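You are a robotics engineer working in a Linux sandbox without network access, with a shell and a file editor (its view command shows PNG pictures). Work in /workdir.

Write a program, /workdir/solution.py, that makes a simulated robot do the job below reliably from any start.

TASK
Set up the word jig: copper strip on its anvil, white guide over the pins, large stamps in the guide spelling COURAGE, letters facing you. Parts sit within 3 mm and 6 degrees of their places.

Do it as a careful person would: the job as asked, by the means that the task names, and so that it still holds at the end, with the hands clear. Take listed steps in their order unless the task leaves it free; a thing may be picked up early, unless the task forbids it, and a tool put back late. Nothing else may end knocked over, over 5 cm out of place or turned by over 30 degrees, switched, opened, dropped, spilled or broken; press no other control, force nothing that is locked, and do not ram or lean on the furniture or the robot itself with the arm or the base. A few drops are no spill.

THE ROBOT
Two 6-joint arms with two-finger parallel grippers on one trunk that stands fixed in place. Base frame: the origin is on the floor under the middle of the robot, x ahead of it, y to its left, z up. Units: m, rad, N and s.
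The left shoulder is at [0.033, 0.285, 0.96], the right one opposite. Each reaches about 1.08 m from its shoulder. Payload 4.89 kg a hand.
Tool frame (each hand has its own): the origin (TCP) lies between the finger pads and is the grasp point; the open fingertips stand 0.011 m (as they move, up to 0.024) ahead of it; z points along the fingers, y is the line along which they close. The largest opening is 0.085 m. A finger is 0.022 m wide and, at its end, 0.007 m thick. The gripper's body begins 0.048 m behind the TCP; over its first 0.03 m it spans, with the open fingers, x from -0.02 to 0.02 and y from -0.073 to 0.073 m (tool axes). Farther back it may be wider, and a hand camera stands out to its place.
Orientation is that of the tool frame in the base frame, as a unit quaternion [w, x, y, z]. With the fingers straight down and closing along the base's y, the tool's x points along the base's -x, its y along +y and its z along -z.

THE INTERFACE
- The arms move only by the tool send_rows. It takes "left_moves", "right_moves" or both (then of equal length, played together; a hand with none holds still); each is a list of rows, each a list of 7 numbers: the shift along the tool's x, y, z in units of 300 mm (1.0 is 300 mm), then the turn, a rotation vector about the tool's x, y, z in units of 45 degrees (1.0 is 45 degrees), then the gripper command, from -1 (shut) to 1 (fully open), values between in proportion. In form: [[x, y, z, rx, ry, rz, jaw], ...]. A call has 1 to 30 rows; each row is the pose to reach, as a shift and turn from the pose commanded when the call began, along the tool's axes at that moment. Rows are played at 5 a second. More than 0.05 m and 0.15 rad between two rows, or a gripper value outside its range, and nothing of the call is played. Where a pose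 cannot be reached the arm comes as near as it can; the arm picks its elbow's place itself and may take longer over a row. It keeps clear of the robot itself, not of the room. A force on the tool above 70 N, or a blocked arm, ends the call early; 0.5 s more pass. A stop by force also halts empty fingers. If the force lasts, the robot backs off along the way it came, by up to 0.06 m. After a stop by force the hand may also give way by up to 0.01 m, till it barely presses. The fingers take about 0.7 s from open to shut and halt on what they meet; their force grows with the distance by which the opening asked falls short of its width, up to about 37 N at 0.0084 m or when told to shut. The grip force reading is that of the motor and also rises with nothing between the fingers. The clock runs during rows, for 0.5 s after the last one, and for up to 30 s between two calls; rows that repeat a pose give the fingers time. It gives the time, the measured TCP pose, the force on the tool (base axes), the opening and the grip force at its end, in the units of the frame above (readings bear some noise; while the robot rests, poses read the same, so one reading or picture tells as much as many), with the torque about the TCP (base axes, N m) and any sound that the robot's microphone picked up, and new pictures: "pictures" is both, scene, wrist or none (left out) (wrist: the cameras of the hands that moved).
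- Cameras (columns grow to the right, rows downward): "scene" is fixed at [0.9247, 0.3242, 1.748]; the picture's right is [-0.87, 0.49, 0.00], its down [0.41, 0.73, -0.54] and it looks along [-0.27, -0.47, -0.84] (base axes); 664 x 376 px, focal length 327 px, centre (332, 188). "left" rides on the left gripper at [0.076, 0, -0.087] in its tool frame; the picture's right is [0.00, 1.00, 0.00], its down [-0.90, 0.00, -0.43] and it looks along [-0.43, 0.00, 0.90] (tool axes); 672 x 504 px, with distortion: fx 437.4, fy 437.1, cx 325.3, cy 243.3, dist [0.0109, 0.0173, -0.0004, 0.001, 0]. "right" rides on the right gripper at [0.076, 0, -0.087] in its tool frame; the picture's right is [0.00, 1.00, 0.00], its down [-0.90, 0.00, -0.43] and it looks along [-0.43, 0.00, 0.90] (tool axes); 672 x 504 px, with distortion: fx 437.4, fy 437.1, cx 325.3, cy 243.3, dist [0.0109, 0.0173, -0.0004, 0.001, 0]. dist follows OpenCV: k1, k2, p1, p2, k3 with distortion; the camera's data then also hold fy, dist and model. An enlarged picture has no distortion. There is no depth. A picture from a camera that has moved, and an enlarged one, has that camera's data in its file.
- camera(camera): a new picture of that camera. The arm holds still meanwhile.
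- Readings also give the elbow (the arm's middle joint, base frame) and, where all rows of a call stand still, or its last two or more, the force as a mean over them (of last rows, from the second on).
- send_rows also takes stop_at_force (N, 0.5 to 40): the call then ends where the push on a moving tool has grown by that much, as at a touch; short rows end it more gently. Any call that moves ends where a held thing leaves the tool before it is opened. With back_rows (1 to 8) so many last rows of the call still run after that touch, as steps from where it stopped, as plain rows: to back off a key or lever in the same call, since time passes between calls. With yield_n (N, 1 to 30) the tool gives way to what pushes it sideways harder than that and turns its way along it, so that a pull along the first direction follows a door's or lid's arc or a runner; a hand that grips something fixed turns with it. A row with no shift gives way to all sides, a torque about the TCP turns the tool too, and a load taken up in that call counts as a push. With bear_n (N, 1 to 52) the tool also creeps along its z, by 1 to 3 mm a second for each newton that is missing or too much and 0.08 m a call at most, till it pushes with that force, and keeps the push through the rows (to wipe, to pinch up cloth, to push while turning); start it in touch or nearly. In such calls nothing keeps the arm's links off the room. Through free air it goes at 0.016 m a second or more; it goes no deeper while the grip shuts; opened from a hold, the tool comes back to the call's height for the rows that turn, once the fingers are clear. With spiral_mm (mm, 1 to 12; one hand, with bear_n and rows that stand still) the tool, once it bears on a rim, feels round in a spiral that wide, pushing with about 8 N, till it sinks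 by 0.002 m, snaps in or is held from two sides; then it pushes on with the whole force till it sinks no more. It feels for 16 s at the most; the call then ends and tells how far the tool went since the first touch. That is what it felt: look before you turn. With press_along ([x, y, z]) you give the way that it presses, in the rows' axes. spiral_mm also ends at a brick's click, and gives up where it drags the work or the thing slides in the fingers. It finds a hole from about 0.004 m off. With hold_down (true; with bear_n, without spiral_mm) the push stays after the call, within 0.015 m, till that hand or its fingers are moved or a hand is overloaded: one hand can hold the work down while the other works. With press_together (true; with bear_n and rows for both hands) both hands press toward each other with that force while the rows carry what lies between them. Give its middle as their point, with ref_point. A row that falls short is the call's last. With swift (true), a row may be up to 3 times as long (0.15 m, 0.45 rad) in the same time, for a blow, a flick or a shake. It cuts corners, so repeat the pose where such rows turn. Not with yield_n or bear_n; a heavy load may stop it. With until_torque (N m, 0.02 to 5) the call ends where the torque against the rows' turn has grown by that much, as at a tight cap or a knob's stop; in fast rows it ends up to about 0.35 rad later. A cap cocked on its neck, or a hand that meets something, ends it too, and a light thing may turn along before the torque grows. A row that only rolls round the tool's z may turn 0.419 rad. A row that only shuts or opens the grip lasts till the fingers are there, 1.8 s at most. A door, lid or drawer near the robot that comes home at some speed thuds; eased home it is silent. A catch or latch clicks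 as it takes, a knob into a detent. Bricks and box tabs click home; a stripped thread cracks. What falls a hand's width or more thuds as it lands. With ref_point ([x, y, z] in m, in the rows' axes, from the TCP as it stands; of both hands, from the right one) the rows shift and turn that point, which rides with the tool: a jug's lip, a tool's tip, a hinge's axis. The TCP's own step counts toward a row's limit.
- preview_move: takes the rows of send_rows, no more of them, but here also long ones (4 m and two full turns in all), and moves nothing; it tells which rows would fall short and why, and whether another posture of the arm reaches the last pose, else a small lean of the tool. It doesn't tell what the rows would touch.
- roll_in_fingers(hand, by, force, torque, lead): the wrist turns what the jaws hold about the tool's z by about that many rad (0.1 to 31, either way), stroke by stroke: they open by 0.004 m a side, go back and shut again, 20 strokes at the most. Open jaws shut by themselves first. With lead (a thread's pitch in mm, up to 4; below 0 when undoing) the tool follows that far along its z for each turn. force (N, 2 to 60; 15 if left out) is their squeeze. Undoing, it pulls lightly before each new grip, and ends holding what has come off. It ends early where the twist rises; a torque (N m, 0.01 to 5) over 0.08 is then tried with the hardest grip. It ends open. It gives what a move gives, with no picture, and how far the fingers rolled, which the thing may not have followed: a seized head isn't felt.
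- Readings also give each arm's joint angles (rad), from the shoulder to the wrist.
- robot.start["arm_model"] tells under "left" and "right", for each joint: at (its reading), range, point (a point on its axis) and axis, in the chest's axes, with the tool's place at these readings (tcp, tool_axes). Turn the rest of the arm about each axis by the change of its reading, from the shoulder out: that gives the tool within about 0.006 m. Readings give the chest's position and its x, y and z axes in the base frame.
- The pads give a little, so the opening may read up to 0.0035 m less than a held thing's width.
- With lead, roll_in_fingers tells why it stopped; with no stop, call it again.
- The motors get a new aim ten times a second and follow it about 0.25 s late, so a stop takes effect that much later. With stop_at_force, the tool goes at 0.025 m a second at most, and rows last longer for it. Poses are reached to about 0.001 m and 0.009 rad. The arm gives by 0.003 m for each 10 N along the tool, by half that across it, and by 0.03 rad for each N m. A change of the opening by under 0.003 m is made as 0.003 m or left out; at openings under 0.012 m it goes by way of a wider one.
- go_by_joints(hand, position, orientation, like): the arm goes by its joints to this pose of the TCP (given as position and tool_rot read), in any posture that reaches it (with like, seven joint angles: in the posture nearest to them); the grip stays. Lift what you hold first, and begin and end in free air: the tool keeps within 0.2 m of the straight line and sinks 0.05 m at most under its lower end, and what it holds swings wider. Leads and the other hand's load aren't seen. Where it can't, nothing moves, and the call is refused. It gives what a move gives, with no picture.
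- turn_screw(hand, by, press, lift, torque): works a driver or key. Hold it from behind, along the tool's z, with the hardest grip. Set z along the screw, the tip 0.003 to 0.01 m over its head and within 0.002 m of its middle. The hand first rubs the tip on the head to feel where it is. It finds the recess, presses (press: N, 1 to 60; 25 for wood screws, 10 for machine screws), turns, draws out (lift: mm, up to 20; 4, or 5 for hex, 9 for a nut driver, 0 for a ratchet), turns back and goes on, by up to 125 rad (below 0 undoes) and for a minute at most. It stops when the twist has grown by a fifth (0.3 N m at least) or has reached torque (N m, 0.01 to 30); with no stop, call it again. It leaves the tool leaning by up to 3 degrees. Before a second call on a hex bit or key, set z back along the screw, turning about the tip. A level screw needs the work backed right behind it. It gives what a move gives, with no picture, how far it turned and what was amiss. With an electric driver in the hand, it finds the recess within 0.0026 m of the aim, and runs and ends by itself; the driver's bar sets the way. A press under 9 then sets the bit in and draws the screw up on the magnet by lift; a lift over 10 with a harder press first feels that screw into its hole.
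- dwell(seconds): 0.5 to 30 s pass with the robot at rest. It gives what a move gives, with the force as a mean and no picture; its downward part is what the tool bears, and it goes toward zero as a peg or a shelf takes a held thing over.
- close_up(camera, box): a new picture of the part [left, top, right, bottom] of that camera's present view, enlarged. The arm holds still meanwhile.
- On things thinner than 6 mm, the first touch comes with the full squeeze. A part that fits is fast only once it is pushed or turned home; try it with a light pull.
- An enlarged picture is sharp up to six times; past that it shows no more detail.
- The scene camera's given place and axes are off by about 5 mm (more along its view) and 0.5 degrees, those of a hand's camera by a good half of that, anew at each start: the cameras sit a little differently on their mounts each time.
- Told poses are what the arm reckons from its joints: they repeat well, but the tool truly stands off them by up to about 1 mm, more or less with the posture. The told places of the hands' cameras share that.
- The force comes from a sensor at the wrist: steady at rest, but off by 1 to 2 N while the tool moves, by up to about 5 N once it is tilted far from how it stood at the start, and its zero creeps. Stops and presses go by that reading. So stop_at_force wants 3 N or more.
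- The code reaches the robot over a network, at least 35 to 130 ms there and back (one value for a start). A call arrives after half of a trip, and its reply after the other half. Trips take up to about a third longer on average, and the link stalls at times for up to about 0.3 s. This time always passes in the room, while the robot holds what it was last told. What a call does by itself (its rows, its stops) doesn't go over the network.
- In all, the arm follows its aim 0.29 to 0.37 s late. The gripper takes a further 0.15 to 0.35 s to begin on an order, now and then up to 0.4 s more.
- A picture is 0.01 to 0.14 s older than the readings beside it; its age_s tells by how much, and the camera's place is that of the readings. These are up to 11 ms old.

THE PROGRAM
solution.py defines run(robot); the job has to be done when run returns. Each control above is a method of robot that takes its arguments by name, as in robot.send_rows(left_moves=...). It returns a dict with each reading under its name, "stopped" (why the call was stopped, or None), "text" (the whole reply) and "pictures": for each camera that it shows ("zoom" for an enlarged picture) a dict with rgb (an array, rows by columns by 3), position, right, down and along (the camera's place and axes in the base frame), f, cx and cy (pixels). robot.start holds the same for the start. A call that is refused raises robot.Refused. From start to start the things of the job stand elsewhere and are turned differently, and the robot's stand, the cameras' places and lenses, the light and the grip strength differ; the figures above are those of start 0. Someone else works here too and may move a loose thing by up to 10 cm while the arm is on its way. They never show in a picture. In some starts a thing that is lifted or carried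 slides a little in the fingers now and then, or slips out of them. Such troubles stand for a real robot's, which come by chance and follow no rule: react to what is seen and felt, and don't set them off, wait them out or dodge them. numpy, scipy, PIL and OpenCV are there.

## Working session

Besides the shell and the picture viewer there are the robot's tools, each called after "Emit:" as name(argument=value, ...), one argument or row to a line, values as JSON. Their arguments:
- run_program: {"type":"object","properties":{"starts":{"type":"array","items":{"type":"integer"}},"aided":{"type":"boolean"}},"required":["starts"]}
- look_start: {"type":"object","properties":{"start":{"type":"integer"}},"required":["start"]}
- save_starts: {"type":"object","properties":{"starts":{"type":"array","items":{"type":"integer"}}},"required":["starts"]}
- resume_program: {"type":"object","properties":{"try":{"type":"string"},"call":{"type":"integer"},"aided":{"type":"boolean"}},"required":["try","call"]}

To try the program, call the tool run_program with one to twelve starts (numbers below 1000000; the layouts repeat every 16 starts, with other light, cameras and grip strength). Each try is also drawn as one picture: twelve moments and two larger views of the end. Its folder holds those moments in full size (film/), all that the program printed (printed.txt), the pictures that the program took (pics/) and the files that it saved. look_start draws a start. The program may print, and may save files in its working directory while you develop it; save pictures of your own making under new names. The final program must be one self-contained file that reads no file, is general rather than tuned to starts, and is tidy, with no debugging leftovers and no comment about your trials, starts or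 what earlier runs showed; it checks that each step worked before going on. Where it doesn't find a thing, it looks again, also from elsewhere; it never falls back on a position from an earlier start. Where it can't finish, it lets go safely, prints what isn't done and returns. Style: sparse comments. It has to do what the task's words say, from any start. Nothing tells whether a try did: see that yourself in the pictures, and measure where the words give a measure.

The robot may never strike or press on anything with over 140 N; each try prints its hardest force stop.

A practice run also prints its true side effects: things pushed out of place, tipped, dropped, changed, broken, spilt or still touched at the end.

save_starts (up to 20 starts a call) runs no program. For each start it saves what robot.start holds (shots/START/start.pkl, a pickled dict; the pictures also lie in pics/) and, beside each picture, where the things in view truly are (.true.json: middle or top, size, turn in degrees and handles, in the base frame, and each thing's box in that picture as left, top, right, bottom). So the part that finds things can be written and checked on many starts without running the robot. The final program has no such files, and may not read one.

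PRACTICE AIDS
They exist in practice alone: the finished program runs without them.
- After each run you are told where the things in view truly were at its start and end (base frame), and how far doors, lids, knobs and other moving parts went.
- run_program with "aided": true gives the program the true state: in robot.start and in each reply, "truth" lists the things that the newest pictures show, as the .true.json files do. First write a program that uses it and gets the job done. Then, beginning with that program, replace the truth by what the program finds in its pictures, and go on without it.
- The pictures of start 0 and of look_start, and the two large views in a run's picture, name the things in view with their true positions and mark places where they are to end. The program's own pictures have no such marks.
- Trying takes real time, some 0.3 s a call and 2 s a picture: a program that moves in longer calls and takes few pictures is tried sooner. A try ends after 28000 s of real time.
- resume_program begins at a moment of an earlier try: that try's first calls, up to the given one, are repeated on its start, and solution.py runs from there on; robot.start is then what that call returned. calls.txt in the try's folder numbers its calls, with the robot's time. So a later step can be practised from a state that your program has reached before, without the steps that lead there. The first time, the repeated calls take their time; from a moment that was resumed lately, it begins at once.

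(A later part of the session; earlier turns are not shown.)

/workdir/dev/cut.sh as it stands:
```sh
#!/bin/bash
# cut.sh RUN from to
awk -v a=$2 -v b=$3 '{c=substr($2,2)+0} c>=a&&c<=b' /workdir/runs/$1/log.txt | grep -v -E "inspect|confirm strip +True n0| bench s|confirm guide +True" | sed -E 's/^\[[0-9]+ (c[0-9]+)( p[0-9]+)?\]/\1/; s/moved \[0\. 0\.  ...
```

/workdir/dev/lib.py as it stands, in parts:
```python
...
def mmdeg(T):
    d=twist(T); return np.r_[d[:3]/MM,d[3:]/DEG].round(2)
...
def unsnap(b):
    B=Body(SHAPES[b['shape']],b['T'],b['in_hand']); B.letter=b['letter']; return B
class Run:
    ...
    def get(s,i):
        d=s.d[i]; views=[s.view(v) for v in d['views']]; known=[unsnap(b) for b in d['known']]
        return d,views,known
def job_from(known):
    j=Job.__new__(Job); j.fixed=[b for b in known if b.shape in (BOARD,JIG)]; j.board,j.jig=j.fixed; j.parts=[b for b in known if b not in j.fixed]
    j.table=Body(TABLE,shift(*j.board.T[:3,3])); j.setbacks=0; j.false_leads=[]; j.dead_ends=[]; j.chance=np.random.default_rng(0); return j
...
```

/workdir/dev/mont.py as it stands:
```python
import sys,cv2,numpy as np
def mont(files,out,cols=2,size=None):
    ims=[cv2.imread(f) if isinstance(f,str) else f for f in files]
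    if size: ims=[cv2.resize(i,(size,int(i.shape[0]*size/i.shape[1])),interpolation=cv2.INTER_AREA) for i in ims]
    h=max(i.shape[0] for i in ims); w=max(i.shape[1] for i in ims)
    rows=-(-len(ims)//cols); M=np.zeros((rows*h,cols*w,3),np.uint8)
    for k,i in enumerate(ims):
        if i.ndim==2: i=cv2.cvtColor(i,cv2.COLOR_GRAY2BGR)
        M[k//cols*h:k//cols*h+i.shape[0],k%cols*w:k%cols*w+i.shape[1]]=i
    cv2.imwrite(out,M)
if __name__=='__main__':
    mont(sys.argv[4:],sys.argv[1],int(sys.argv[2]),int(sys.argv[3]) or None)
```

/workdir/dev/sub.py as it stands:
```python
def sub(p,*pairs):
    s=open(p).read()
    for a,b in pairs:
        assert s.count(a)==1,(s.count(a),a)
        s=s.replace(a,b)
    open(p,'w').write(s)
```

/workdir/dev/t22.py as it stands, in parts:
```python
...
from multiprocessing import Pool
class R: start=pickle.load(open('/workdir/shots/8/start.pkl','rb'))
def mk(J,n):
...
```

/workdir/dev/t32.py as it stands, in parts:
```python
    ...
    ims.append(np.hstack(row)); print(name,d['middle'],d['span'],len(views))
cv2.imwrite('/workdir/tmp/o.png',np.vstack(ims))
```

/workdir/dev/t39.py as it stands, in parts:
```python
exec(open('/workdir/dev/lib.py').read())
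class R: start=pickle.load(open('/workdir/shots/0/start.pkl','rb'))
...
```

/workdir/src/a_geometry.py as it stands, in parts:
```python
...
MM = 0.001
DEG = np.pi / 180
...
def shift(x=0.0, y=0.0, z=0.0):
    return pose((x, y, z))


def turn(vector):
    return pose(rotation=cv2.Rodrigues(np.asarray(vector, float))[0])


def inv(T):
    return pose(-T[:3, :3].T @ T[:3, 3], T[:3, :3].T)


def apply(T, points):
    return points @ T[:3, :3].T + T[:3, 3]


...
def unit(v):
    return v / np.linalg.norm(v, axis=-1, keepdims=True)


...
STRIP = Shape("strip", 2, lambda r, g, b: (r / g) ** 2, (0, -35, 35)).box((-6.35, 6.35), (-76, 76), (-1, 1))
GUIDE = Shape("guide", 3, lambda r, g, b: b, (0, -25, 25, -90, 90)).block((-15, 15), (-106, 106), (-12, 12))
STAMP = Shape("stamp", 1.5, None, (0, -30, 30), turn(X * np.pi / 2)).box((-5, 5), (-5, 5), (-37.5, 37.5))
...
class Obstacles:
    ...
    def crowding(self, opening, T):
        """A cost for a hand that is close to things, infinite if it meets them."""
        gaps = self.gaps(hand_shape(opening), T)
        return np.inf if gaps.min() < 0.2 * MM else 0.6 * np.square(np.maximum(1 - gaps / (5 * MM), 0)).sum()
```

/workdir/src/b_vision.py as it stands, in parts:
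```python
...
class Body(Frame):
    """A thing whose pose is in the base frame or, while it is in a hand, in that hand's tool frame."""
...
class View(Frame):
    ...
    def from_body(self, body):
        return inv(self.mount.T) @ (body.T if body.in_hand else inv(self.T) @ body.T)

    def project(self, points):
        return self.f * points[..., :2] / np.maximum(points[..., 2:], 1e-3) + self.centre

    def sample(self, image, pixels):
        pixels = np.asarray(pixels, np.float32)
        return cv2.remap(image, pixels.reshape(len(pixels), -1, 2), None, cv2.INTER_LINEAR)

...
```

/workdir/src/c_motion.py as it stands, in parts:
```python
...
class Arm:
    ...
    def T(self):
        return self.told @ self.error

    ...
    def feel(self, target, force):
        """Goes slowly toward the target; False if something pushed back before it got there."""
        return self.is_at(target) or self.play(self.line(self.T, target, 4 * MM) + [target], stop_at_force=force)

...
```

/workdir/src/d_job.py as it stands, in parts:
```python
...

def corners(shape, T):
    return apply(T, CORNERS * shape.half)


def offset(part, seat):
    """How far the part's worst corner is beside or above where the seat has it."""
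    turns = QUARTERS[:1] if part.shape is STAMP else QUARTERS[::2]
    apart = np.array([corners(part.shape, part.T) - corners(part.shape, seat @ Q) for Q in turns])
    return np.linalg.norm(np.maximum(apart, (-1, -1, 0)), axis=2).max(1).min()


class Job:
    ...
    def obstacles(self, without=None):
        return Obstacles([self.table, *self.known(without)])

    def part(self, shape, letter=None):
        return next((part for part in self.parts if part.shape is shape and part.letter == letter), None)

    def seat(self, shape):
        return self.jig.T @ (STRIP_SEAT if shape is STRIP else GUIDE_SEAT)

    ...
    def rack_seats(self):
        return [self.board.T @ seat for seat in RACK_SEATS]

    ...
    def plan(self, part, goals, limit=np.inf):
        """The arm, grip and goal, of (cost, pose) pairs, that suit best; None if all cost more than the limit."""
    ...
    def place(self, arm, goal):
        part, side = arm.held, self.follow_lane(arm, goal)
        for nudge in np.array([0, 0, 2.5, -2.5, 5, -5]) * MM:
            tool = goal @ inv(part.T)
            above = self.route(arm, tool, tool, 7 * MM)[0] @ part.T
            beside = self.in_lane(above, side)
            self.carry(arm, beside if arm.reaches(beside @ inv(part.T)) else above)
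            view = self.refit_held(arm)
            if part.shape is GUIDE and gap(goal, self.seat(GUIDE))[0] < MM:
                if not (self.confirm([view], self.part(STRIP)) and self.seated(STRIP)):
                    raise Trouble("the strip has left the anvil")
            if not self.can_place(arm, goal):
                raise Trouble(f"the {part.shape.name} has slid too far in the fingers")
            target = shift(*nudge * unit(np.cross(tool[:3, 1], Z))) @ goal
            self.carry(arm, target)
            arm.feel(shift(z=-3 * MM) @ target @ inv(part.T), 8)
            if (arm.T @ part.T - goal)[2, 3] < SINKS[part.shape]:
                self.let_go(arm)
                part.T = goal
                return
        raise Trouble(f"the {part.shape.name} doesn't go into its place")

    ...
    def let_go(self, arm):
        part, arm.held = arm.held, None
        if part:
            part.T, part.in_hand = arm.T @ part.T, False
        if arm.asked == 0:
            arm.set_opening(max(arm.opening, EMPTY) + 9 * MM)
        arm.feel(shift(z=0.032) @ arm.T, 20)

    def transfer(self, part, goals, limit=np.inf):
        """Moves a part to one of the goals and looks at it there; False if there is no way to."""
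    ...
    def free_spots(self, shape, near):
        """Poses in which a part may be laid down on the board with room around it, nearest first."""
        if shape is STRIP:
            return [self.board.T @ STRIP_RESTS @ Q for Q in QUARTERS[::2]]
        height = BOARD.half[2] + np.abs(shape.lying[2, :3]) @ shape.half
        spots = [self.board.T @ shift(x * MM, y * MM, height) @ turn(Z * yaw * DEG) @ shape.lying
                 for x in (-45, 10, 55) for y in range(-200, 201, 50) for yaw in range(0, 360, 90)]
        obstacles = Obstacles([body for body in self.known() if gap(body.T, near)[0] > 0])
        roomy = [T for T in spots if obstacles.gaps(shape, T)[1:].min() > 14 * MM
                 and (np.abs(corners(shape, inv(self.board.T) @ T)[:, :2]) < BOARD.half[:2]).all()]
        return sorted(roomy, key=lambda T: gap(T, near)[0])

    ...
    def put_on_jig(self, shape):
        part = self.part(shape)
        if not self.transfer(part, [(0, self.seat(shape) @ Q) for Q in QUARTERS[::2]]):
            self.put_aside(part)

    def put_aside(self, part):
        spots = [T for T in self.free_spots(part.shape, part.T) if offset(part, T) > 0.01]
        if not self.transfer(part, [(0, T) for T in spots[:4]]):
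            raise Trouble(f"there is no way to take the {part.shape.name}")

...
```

```bash
cd /workdir && W=200 dev/cut.sh 035_start107 0 70 | head -20; f=$(grep -lE "examine guide +True.*tilt 180" runs/0*/log.txt); echo $f; grep -B8 -A8 -E "examine guide +True.*tilt 180" $f | sed -E 's/\. +/ /g; s/ +/ /g' | cut -c1-170; ls $(dirname $f)/pics | head -3;  cat $(dirname $f)/printed.txt | head
```

```text
c37 bench [795 101 839] r[0 -0 -0] err[-0 0.5 -2.5] y -90.0 tilt 0 support 0.64 0.4 [array([0.2, 2.5, -0.4, -0.1, -0.2, 0.3]), array([-0.9, 0.4, -0 , 0.5, 0.3, -0.3])]
c37 candidates guide 0.50@2 0.14@124 0.14@77 0.14@31
c45 examine guide True fit0.93 from [824 101 844] to [825 101 844] r[126 -23 88] err[0.6 1 -2.5] y 61.0 tilt 72 axis [-47 -86 18]
c45 candidates strip 0.59@3 0.44@232 0.33@50 0.12@76
c53 examine strip True fit0.91 from [795 101 836] to [795 102 834] r[1 1 0] err[0.2 1.6 -3.8] y -90.0 tilt 0 axis [-1 100 1]
runs/024_start69/log.txt
[175 c82 p27] plan guide right cost 0.5 open 48 depth 18 z [ 42 1 -91.] cam [ 3 -100 0.] tip [-0 0 -6.] goal [695 50 854.] 0.2s
[180 c85 p28] confirm guide True n246 s0.44>0.80 moved [-1 -0.4 -0 0.1 0.5 -0.2] [ 624 -115 816.] r[ 0 -24 1.] err[-2.1 -0.4 -0.8] true yaw -88.0 tilt 24
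[188 c90 p29] held guide jig15/0.31 s0.76 w30.0 moved [ 0.4 -0.1 -1.2 -0.3 0.2 -0.1] [ 625 -116 823.] r[ 0 -24 1.] err[-0.8 -0.6 -2.2] true yaw -89.0 tilt 24
[195 c94 p29] lag right 3 rows [8.9 1.1] [645 -65 871.]
[196 c95 p29] STOPPED stopped in row 2 (right hand): the held thing left the tool; the commanded pose is now the measured one
[196 c95] >>> Setback: the guide slipped out of the fingers.
[224 c111 p33] bench s0.63 [0 0.] s0.31 [0.9 0.5]
[224 c111 p33] candidates guide 0.38@3 0.11@18 0.08@101 0.08@85
[262 c120 p37] examine guide True fit0.70 from [616 -65 810.] to [615 -66 811.] r[-0 0 -0.] err[-0.6 0.2 -0.7] true yaw -90.0 tilt 180 axis [ 0 100 -0.]
[262 c120 p37] confirm strip True n617 s0.41>0.74 moved [-0 -0.2 -1.8 0.1 -1.3 -0 ] [695 51 834.] r[ 0 -1 1.] err[-0.5 0.5 -3.7] true yaw -89.0 tilt 0
[262 c120 p37] plan guide right cost 0.7 open 48 depth 13 z [ -1 -0 -100.] cam [ -0 -100 0.] tip [-0 0 -1.] goal [696 51 854.] 0.1s
[267 c123 p38] confirm guide True n246 s0.71>0.80 moved [ 0.1 0.4 -0.9 0.1 0.9 0 ] [616 -65 810.] r[-0 1 -0.] err[-0.5 0.5 -1.6] true yaw -90.0 tilt 180
[276 c130 p39] held guide jig46/0.49 s0.78 w30.0 moved [ 0.1 0.2 -0.4 0.1 0.1 -0.2] [616 -65 819.] r[ 0 0 -0.] err[-1 -0.2 -1.4] true yaw -90.0 tilt 179
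[294 c138 p40] held guide jig91/0.57 s0.71 w30.0 moved [-0.3 0 -0 -0 -0.2 0.1] [657 51 895.] r[ -0 -0 -180.] err[ 0.3 0.5 -0.3] true yaw 90.0 tilt 179
[294 c138 p40] confirm strip True n117 s0.71>0.82 moved [ 0.2 2.3 -0.1 -0.3 0.2 -0.1] [696 53 834.] r[-0 -1 1.] err[-0.3 2.8 -3.8] true yaw -89.0 tilt 0
[299 c140 p40] felt 8 short by [-0 -0 4.9]
[304 c143 p41] confirm guide True n252 s0.76>0.76 moved [0 0 0 0 0 0.] [696 51 854.] r[ 0 0 -180.] err[-0.4 0.7 -2.8] true yaw 90.0 tilt 180
000_left.json
000_left.png
000_right.json
Setback: the guide slipped out of the fingers.
Setback: the stamp slipped out of the fingers.
Setback: the stamp slipped out of the fingers.
Traceback (most recent call last):
  File "solution.py", line 1574, in run
    try: _run(R)
         ~~~~^^^
  File "solution.py", line 1410, in run
    job.work()
    ~~~~~~~~^^
```

```bash
cd /workdir && cat > dev/t40.py <<'E'
exec(open('/workdir/dev/lib.py').read())
r=Run('024_start69'); ims=[]
for i,d in enumerate(r.d):
    if d['tag'] in('close','confirm') and d['body']['shape']=='guide' and d['calls']<150:
        _,views,known=r.get(i); g=unsnap(d['after']); print(i,d['tag'],d['calls'],len(views),[round(v.f) for v in views])
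        if d['tag']=='close' or d['calls'] in (85,123):
          for v in views:
            ys=np.arange(-108,108,0.125); xs=np.arange(-16,16,0.125)
            G=np.dstack([*np.meshgrid(xs,ys,indexing='ij'),np.full((len(xs),len(ys)),12)])*MM
            im=v.sample(v.rgb,v.project(apply(v.from_body(g),G))).astype(np.uint8)[...,::-1].copy()
            cv2.putText(im,f"c{d['calls']}",(5,20),0,0.8,(255,0,255),2); ims.append(im)
cv2.imwrite('/workdir/tmp/o.png',np.vstack(ims))
E
python dev/t40.py
```

```text
1 close 27 2 [677, 522]
15 confirm 85 1 [441]
18 close 120 2 [674, 531]
20 confirm 123 1 [441]
24 confirm 143 1 [441]
```

View /workdir/tmp/o.png

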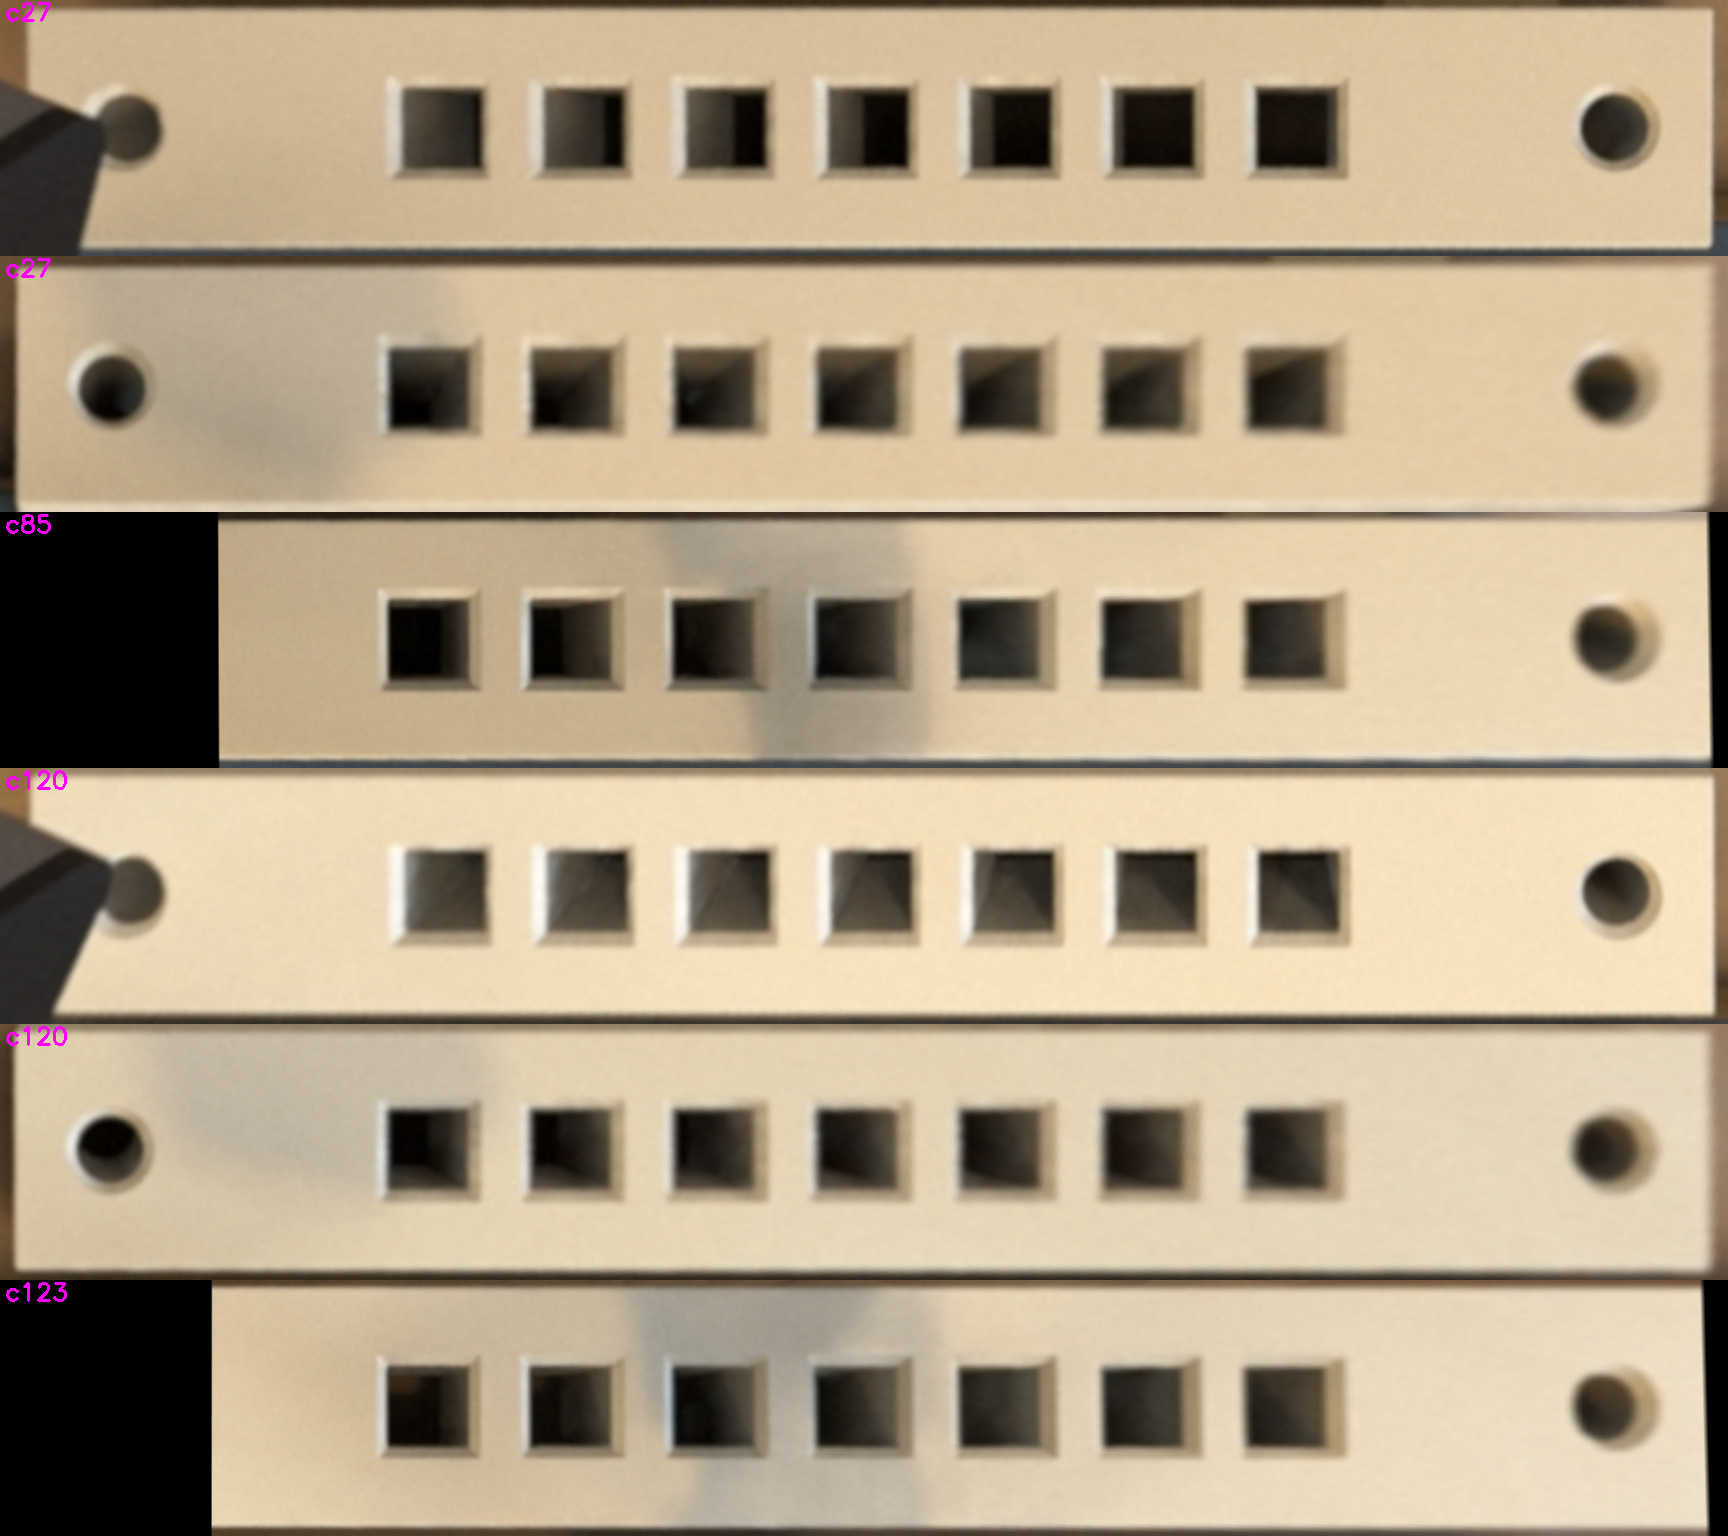

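```bash
cd /workdir && python - <<'E'
exec(open('dev/sub.py').read())
sub('src/d_job.py',
("""

def corners(shape, T):""","""TIPPED = [shift(*edge) @ turn(Y * np.sign(edge[0]) * 42 * DEG) @ shift(*-edge)
          for edge in GUIDE.half * [(-1, 0, -1), (1, 0, -1)]]  # let go like this, on one edge, the guide falls flat


def corners(shape, T):"""),
("""def offset(part, seat):""","""def at_rest(shape, goal):
    fallen = [goal @ inv(tipped) for tipped in TIPPED if shape is GUIDE]
    return max([goal, *fallen], key=lambda T: T[2, 2])


def offset(part, seat):"""),
("""                part.T = goal
                return""","""                part.T = at_rest(part.shape, goal)
                return"""),
("""        arm.feel(shift(z=0.032) @ arm.T, 20)""","""        across = arm.T[:3, 1]
        arm.feel(shift(*0.032 * unit(Z - across * across[2])) @ arm.T, 20)"""),
("for x in (-45, 10, 55)","for x in (-45, 10, 65)"),
("""        spots = [T for T in self.free_spots(part.shape, part.T) if offset(part, T) > 0.01]
        if not self.transfer(part, [(0, T) for T in spots[:4]]):""","""        spots = [T for T in self.free_spots(part.shape, part.T) if offset(part, T) > 0.01][:4]
        tipped = [(3, T @ lean) for T in spots for lean in TIPPED if part.shape is GUIDE]
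        if not self.transfer(part, [(0, T) for T in spots] + tipped):"""))
E
cat > dev/t41.py <<'E'
# guide on its side: plans
exec(open('/workdir/dev/lib.py').read())
class R: start=pickle.load(open('/workdir/shots/8/start.pkl','rb'))
def mk(J):
    j=Job(R); j.board.T=shift(J[0]+0.04,J[1],0.8045); j.jig.T=shift(*J,0.817); j.table.T=j.board.T.copy(); j.fixed=[j.board,j.jig]
    j.parts=[Body(STRIP,j.seat(STRIP))]+[Body(STAMP,s) for s in j.rack_seats()]; return j
def go(j,g,tag):
    out=[]
    def tr(part,goals,limit=np.inf):
        t=time.time(); r=j.plan(part,goals,limit)
        if r:
            arm,gr,goal=r; T=part.T@gr.T; G=goal@gr.holding
            out.append(f"{arm.side} c{gr.cost:.1f} o{gr.opening/MM:.0f} d{np.linalg.norm(gr.approach)/MM-12:.0f} z{T[:3,2]}>{G[:3,2]} crowd{j.obstacles(part).crowding(gr.width+0.009,G):.1f} rest{mmdeg(inv(j.board.T)@at_rest(GUIDE,goal))[:3]} {time.time()-t:.0f}s"); part.T=at_rest(GUIDE,goal)
        else: out.append('none')
        return bool(r)
    j.transfer=tr
    try: j.put_on_jig(GUIDE)
    except Trouble as e: out.append(str(e))
    print(tag,*out,flush=True)
d=pickle.load(open('/workdir/runs/035_start107/dumps.pkl','rb'))[-1]
j=job_from([unsnap(b) for b in d['known']]); j.arms=[Arm(R,s) for s in ('right','left')]; go(j,j.part(GUIDE),'107')
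for J in ((0.645,0),(0.695,0.05),(0.745,-0.05),(0.795,0.1),(0.795,-0.05)):
    for x,z in ((0.045,0.824),(0.07,0.824),(0.1,0.824),(0.112,0.824),(-0.072,0.815),(0.018,0.84)):
        j=mk(J); g=Body(GUIDE,shift(J[0]+x,J[1],z)@turn(Y*np.pi/2)); j.parts.append(g); go(j,g,f"{J} {x}")
E
python dev/t41.py
```

```text
107 none right c11.2 o42 d9 z[ 0.02  0.52 -0.85]>[ 0.59  0.62 -0.53] crowd1.4 rest[65.   0.  16.5] 3s
(0.645, 0) 0.045 none left c1.0 o42 d13 z[ 0.    0.62 -0.79]>[-0.59 -0.62 -0.53] crowd0.2 rest[65.   0.  16.5] 2s
(0.645, 0) 0.07 none left c1.0 o42 d13 z[ 0.    0.62 -0.79]>[-0.59 -0.62 -0.53] crowd0.2 rest[65.   0.  16.5] 2s
(0.645, 0) 0.1 none left c4.2 o42 d13 z[ 0.    0.71 -0.71]>[-0.53 -0.71 -0.47] crowd0.2 rest[65.   0.  16.5] 3s
(0.645, 0) 0.112 none left c4.2 o42 d13 z[ 0.    0.71 -0.71]>[-0.53 -0.71 -0.47] crowd0.2 rest[65.   0.  16.5] 3s
(0.645, 0) -0.072 none left c1.1 o42 d13 z[ 0.    0.71 -0.71]>[-0.53 -0.71 -0.47] crowd0.2 rest[65.   0.  16.5] 2s
(0.645, 0) 0.018 none left c1.0 o42 d13 z[ 0.    0.62 -0.79]>[-0.59 -0.62 -0.53] crowd0.2 rest[65.   0.  16.5] 2s
(0.695, 0.05) 0.045 none none there is no way to take the guide
(0.695, 0.05) 0.07 none left c11.2 o42 d9 z[ 0.   -0.62 -0.79]>[ 0.59 -0.62 -0.53] crowd1.3 rest[65.   0.  16.5] 4s
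(0.695, 0.05) 0.1 none left c11.2 o42 d9 z[ 0.   -0.62 -0.79]>[ 0.59 -0.62 -0.53] crowd1.3 rest[65.   0.  16.5] 4s
(0.695, 0.05) 0.112 none right c11.2 o42 d9 z[ 0.    0.62 -0.79]>[ 0.59  0.62 -0.53] crowd1.3 rest[65.   0.  16.5] 3s
(0.695, 0.05) -0.072 none left c11.2 o42 d9 z[ 0.    0.62 -0.79]>[ 0.59  0.62 -0.53] crowd1.3 rest[65.   0.  16.5] 4s
(0.695, 0.05) 0.018 none none there is no way to take the guide
(0.745, -0.05) 0.045 none none there is no way to take the guide
(0.745, -0.05) 0.07 none right c11.2 o42 d9 z[ 0.    0.62 -0.79]>[ 0.59  0.62 -0.53] crowd1.3 rest[65.   0.  16.5] 5s
(0.745, -0.05) 0.1 none right c11.2 o42 d9 z[ 0.    0.62 -0.79]>[ 0.59  0.62 -0.53] crowd1.3 rest[65.   0.  16.5] 4s
(0.745, -0.05) 0.112 none right c11.2 o42 d9 z[ 0.    0.62 -0.79]>[ 0.59  0.62 -0.53] crowd1.3 rest[65.   0.  16.5] 4s
(0.745, -0.05) -0.072 none right c11.2 o42 d9 z[ 0.    0.62 -0.79]>[ 0.59  0.62 -0.53] crowd1.3 rest[65.   0.  16.5] 5s
(0.745, -0.05) 0.018 none none there is no way to take the guide
(0.795, 0.1) 0.045 none none there is no way to take the guide
(0.795, 0.1) 0.07 none left c11.2 o42 d9 z[ 0.   -0.62 -0.79]>[ 0.59 -0.62 -0.53] crowd1.3 rest[65.   0.  16.5] 3s
(0.795, 0.1) 0.1 none left c11.2 o42 d9 z[ 0.   -0.62 -0.79]>[ 0.59 -0.62 -0.53] crowd1.3 rest[65.   0.  16.5] 3s
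(0.795, 0.1) 0.112 none left c11.2 o42 d9 z[ 0.   -0.62 -0.79]>[ 0.59 -0.62 -0.53] crowd1.3 rest[65.   0.  16.5] 2s
(0.795, 0.1) -0.072 none left c11.2 o42 d9 z[ 0.   -0.62 -0.79]>[ 0.59 -0.62 -0.53] crowd1.3 rest[65.   0.  16.5] 4s
(0.795, 0.1) 0.018 none none there is no way to take the guide
(0.795, -0.05) 0.045 none none there is no way to take the guide
(0.795, -0.05) 0.07 none right c11.2 o42 d9 z[ 0.    0.62 -0.79]>[ 0.59  0.62 -0.53] crowd1.3 rest[65.   0.  16.5] 3s
(0.795, -0.05) 0.1 none right c11.2 o42 d9 z[ 0.    0.62 -0.79]>[ 0.59  0.62 -0.53] crowd1.3 rest[65.   0.  16.5] 3s
(0.795, -0.05) 0.112 none right c11.2 o42 d9 z[ 0.    0.62 -0.79]>[ 0.59  0.62 -0.53] crowd1.3 rest[65.   0.  16.5] 2s
(0.795, -0.05) -0.072 none right c11.2 o42 d9 z[ 0.    0.62 -0.79]>[ 0.59  0.62 -0.53] crowd1.3 rest[65.   0.  16.5] 4s
(0.795, -0.05) 0.018 none none there is no way to take the guide
```

```bash
cd /workdir && python - <<'E'
exec(open('dev/sub.py').read())
sub('src/d_job.py',
("""TIPPED = [shift(*edge) @ turn(Y * np.sign(edge[0]) * 42 * DEG) @ shift(*-edge)""","""TIPPED = [shift(*edge + 11 * MM * Z) @ turn(Y * np.sign(edge[0]) * 42 * DEG) @ shift(*-edge)"""),
("let go like this, on one edge, the guide falls flat","let go like this, the guide tips over and lies flat"))
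E
python dev/t41.py
```

```text
107 none right c0.7 o42 d18 z[ 0.09  0.6  -0.79]>[ 0.53  0.71 -0.47] crowd0.3 rest[65.   0.  16.5] 2s
(0.645, 0) 0.045 none right c1.1 o42 d9 z[ 0.  0. -1.]>[ 0.74  0.   -0.67] crowd0.0 rest[65.   0.  16.5] 3s
(0.645, 0) 0.07 none right c0.5 o42 d18 z[ 0.  0. -1.]>[ 0.74  0.   -0.67] crowd0.0 rest[65.   0.  16.5] 2s
(0.645, 0) 0.1 none right c0.5 o42 d18 z[ 0.  0. -1.]>[ 0.74  0.   -0.67] crowd0.0 rest[65.   0.  16.5] 2s
(0.645, 0) 0.112 none right c0.5 o42 d18 z[ 0.  0. -1.]>[ 0.74  0.   -0.67] crowd0.0 rest[65.   0.  16.5] 2s
(0.645, 0) -0.072 none right c0.5 o42 d18 z[ 0.  0. -1.]>[ 0.74  0.   -0.67] crowd0.0 rest[65.   0.  16.5] 2s
(0.645, 0) 0.018 none right c0.7 o42 d13 z[ 0.  0. -1.]>[ 0.74  0.   -0.67] crowd0.0 rest[65.   0.  16.5] 3s
(0.695, 0.05) 0.045 none left c1.1 o42 d9 z[ 0. -0. -1.]>[ 0.74 -0.   -0.67] crowd0.0 rest[65.   0.  16.5] 2s
(0.695, 0.05) 0.07 none left c0.5 o42 d18 z[ 0. -0. -1.]>[ 0.74 -0.   -0.67] crowd0.0 rest[65.   0.  16.5] 2s
(0.695, 0.05) 0.1 none left c0.5 o42 d18 z[ 0. -0. -1.]>[ 0.74 -0.   -0.67] crowd0.0 rest[65.   0.  16.5] 2s
(0.695, 0.05) 0.112 none left c0.5 o42 d18 z[ 0. -0. -1.]>[ 0.74 -0.   -0.67] crowd0.0 rest[65.   0.  16.5] 2s
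(0.695, 0.05) -0.072 none left c0.5 o42 d18 z[ 0. -0. -1.]>[ 0.74 -0.   -0.67] crowd0.0 rest[65.   0.  16.5] 2s
(0.695, 0.05) 0.018 none left c0.7 o42 d13 z[ 0. -0. -1.]>[ 0.74 -0.   -0.67] crowd0.0 rest[65.   0.  16.5] 2s
(0.745, -0.05) 0.045 none right c1.1 o42 d9 z[ 0.  0. -1.]>[ 0.74  0.   -0.67] crowd0.0 rest[65.   0.  16.5] 3s
(0.745, -0.05) 0.07 none right c0.5 o42 d18 z[ 0.  0. -1.]>[ 0.74  0.   -0.67] crowd0.0 rest[65.   0.  16.5] 2s
(0.745, -0.05) 0.1 none right c0.6 o42 d18 z[ 0.    0.17 -0.98]>[ 0.73  0.17 -0.66] crowd0.0 rest[65.   0.  16.5] 2s
(0.745, -0.05) 0.112 none right c0.6 o42 d18 z[ 0.    0.34 -0.94]>[ 0.7   0.34 -0.63] crowd0.0 rest[65.   0.  16.5] 2s
(0.745, -0.05) -0.072 none right c0.5 o42 d18 z[ 0.  0. -1.]>[ 0.74  0.   -0.67] crowd0.0 rest[65.   0.  16.5] 3s
(0.745, -0.05) 0.018 none right c0.7 o42 d13 z[ 0.  0. -1.]>[ 0.74  0.   -0.67] crowd0.0 rest[65.   0.  16.5] 2s
(0.795, 0.1) 0.045 none left c1.1 o42 d9 z[ 0. -0. -1.]>[ 0.74 -0.   -0.67] crowd0.0 rest[65.   0.  16.5] 2s
(0.795, 0.1) 0.07 none left c0.6 o42 d18 z[ 0.   -0.17 -0.98]>[ 0.73 -0.17 -0.66] crowd0.0 rest[65.   0.  16.5] 2s
(0.795, 0.1) 0.1 none left c0.6 o42 d18 z[ 0.   -0.34 -0.94]>[ 0.7  -0.34 -0.63] crowd0.0 rest[65.   0.  16.5] 2s
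(0.795, 0.1) 0.112 none left c0.6 o42 d18 z[ 0.   -0.34 -0.94]>[ 0.7  -0.34 -0.63] crowd0.0 rest[65.   0.  16.5] 1s
(0.795, 0.1) -0.072 none left c0.5 o42 d18 z[ 0. -0. -1.]>[ 0.74 -0.   -0.67] crowd0.0 rest[65.   0.  16.5] 2s
(0.795, 0.1) 0.018 none left c0.7 o42 d13 z[ 0. -0. -1.]>[ 0.74 -0.   -0.67] crowd0.0 rest[65.   0.  16.5] 2s
(0.795, -0.05) 0.045 none right c0.8 o42 d13 z[ 0.    0.17 -0.98]>[ 0.73  0.17 -0.66] crowd0.0 rest[65.   0.  16.5] 2s
(0.795, -0.05) 0.07 none right c0.6 o42 d18 z[ 0.    0.34 -0.94]>[ 0.7   0.34 -0.63] crowd0.0 rest[65.   0.  16.5] 2s
(0.795, -0.05) 0.1 none right c0.6 o42 d18 z[ 0.    0.34 -0.94]>[ 0.7   0.34 -0.63] crowd0.0 rest[65.   0.  16.5] 2s
(0.795, -0.05) 0.112 none right c0.6 o42 d18 z[ 0.    0.34 -0.94]>[ 0.7   0.34 -0.63] crowd0.0 rest[65.   0.  16.5] 1s
(0.795, -0.05) -0.072 none right c0.5 o42 d18 z[ 0.  0. -1.]>[ 0.74  0.   -0.67] crowd0.0 rest[65.   0.  16.5] 2s
(0.795, -0.05) 0.018 none right c0.7 o42 d13 z[ 0.  0. -1.]>[ 0.74  0.   -0.67] crowd0.0 rest[65.   0.  16.5] 2s
```

```bash
cd /workdir && ls && wc -l src/*.py && cat dev/build.sh && diff <(cat src/*.py) tmp/solution_034.py | head -150
```

```text
__pycache__
dev
pics
runs
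shots
solution.py
src
start0
tmp
  224 src/a_geometry.py
  420 src/b_vision.py
  181 src/c_motion.py
  654 src/d_job.py
 1479 total
#!/bin/bash
# build.sh [final | inject-expression]
cd /workdir; cat src/[a-d]_*.py > solution.py
if [ "$1" != final ]; then python - "$1" "$2" "$3" <<'P'
import sys
open('solution.py','a').write(open('dev/harness.py').read().replace('__INJECT__',sys.argv[1] or 'None').replace('__FROM__',sys.argv[3] or '*').replace('__LEFT__',sys.argv[2] or '-1'))
P
fi
python -m py_compile solution.py && wc -l solution.py
834,835d833
< TIPPED = [shift(*edge + 11 * MM * Z) @ turn(Y * np.sign(edge[0]) * 42 * DEG) @ shift(*-edge)
<           for edge in GUIDE.half * [(-1, 0, -1), (1, 0, -1)]]  # let go like this, the guide tips over and lies flat
842,846d839
< def at_rest(shape, goal):
<     fallen = [goal @ inv(tipped) for tipped in TIPPED if shape is GUIDE]
<     return max([goal, *fallen], key=lambda T: T[2, 2])
< 
< 
1305c1298
<                 part.T = at_rest(part.shape, goal)
---
>                 part.T = goal
1319,1320c1312
<         across = arm.T[:3, 1]
<         arm.feel(shift(*0.032 * unit(Z - across * across[2])) @ arm.T, 20)
---
>         arm.feel(shift(z=0.032) @ arm.T, 20)
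1353c1345
<                  for x in (-45, 10, 65) for y in range(-200, 201, 50) for yaw in range(0, 360, 90)]
---
>                  for x in (-45, 10, 55) for y in range(-200, 201, 50) for yaw in range(0, 360, 90)]
1389,1391c1381,1382
<         spots = [T for T in self.free_spots(part.shape, part.T) if offset(part, T) > 0.01][:4]
<         tipped = [(3, T @ lean) for T in spots for lean in TIPPED if part.shape is GUIDE]
<         if not self.transfer(part, [(0, T) for T in spots] + tipped):
---
>         spots = [T for T in self.free_spots(part.shape, part.T) if offset(part, T) > 0.01]
>         if not self.transfer(part, [(0, T) for T in spots[:4]]):
```

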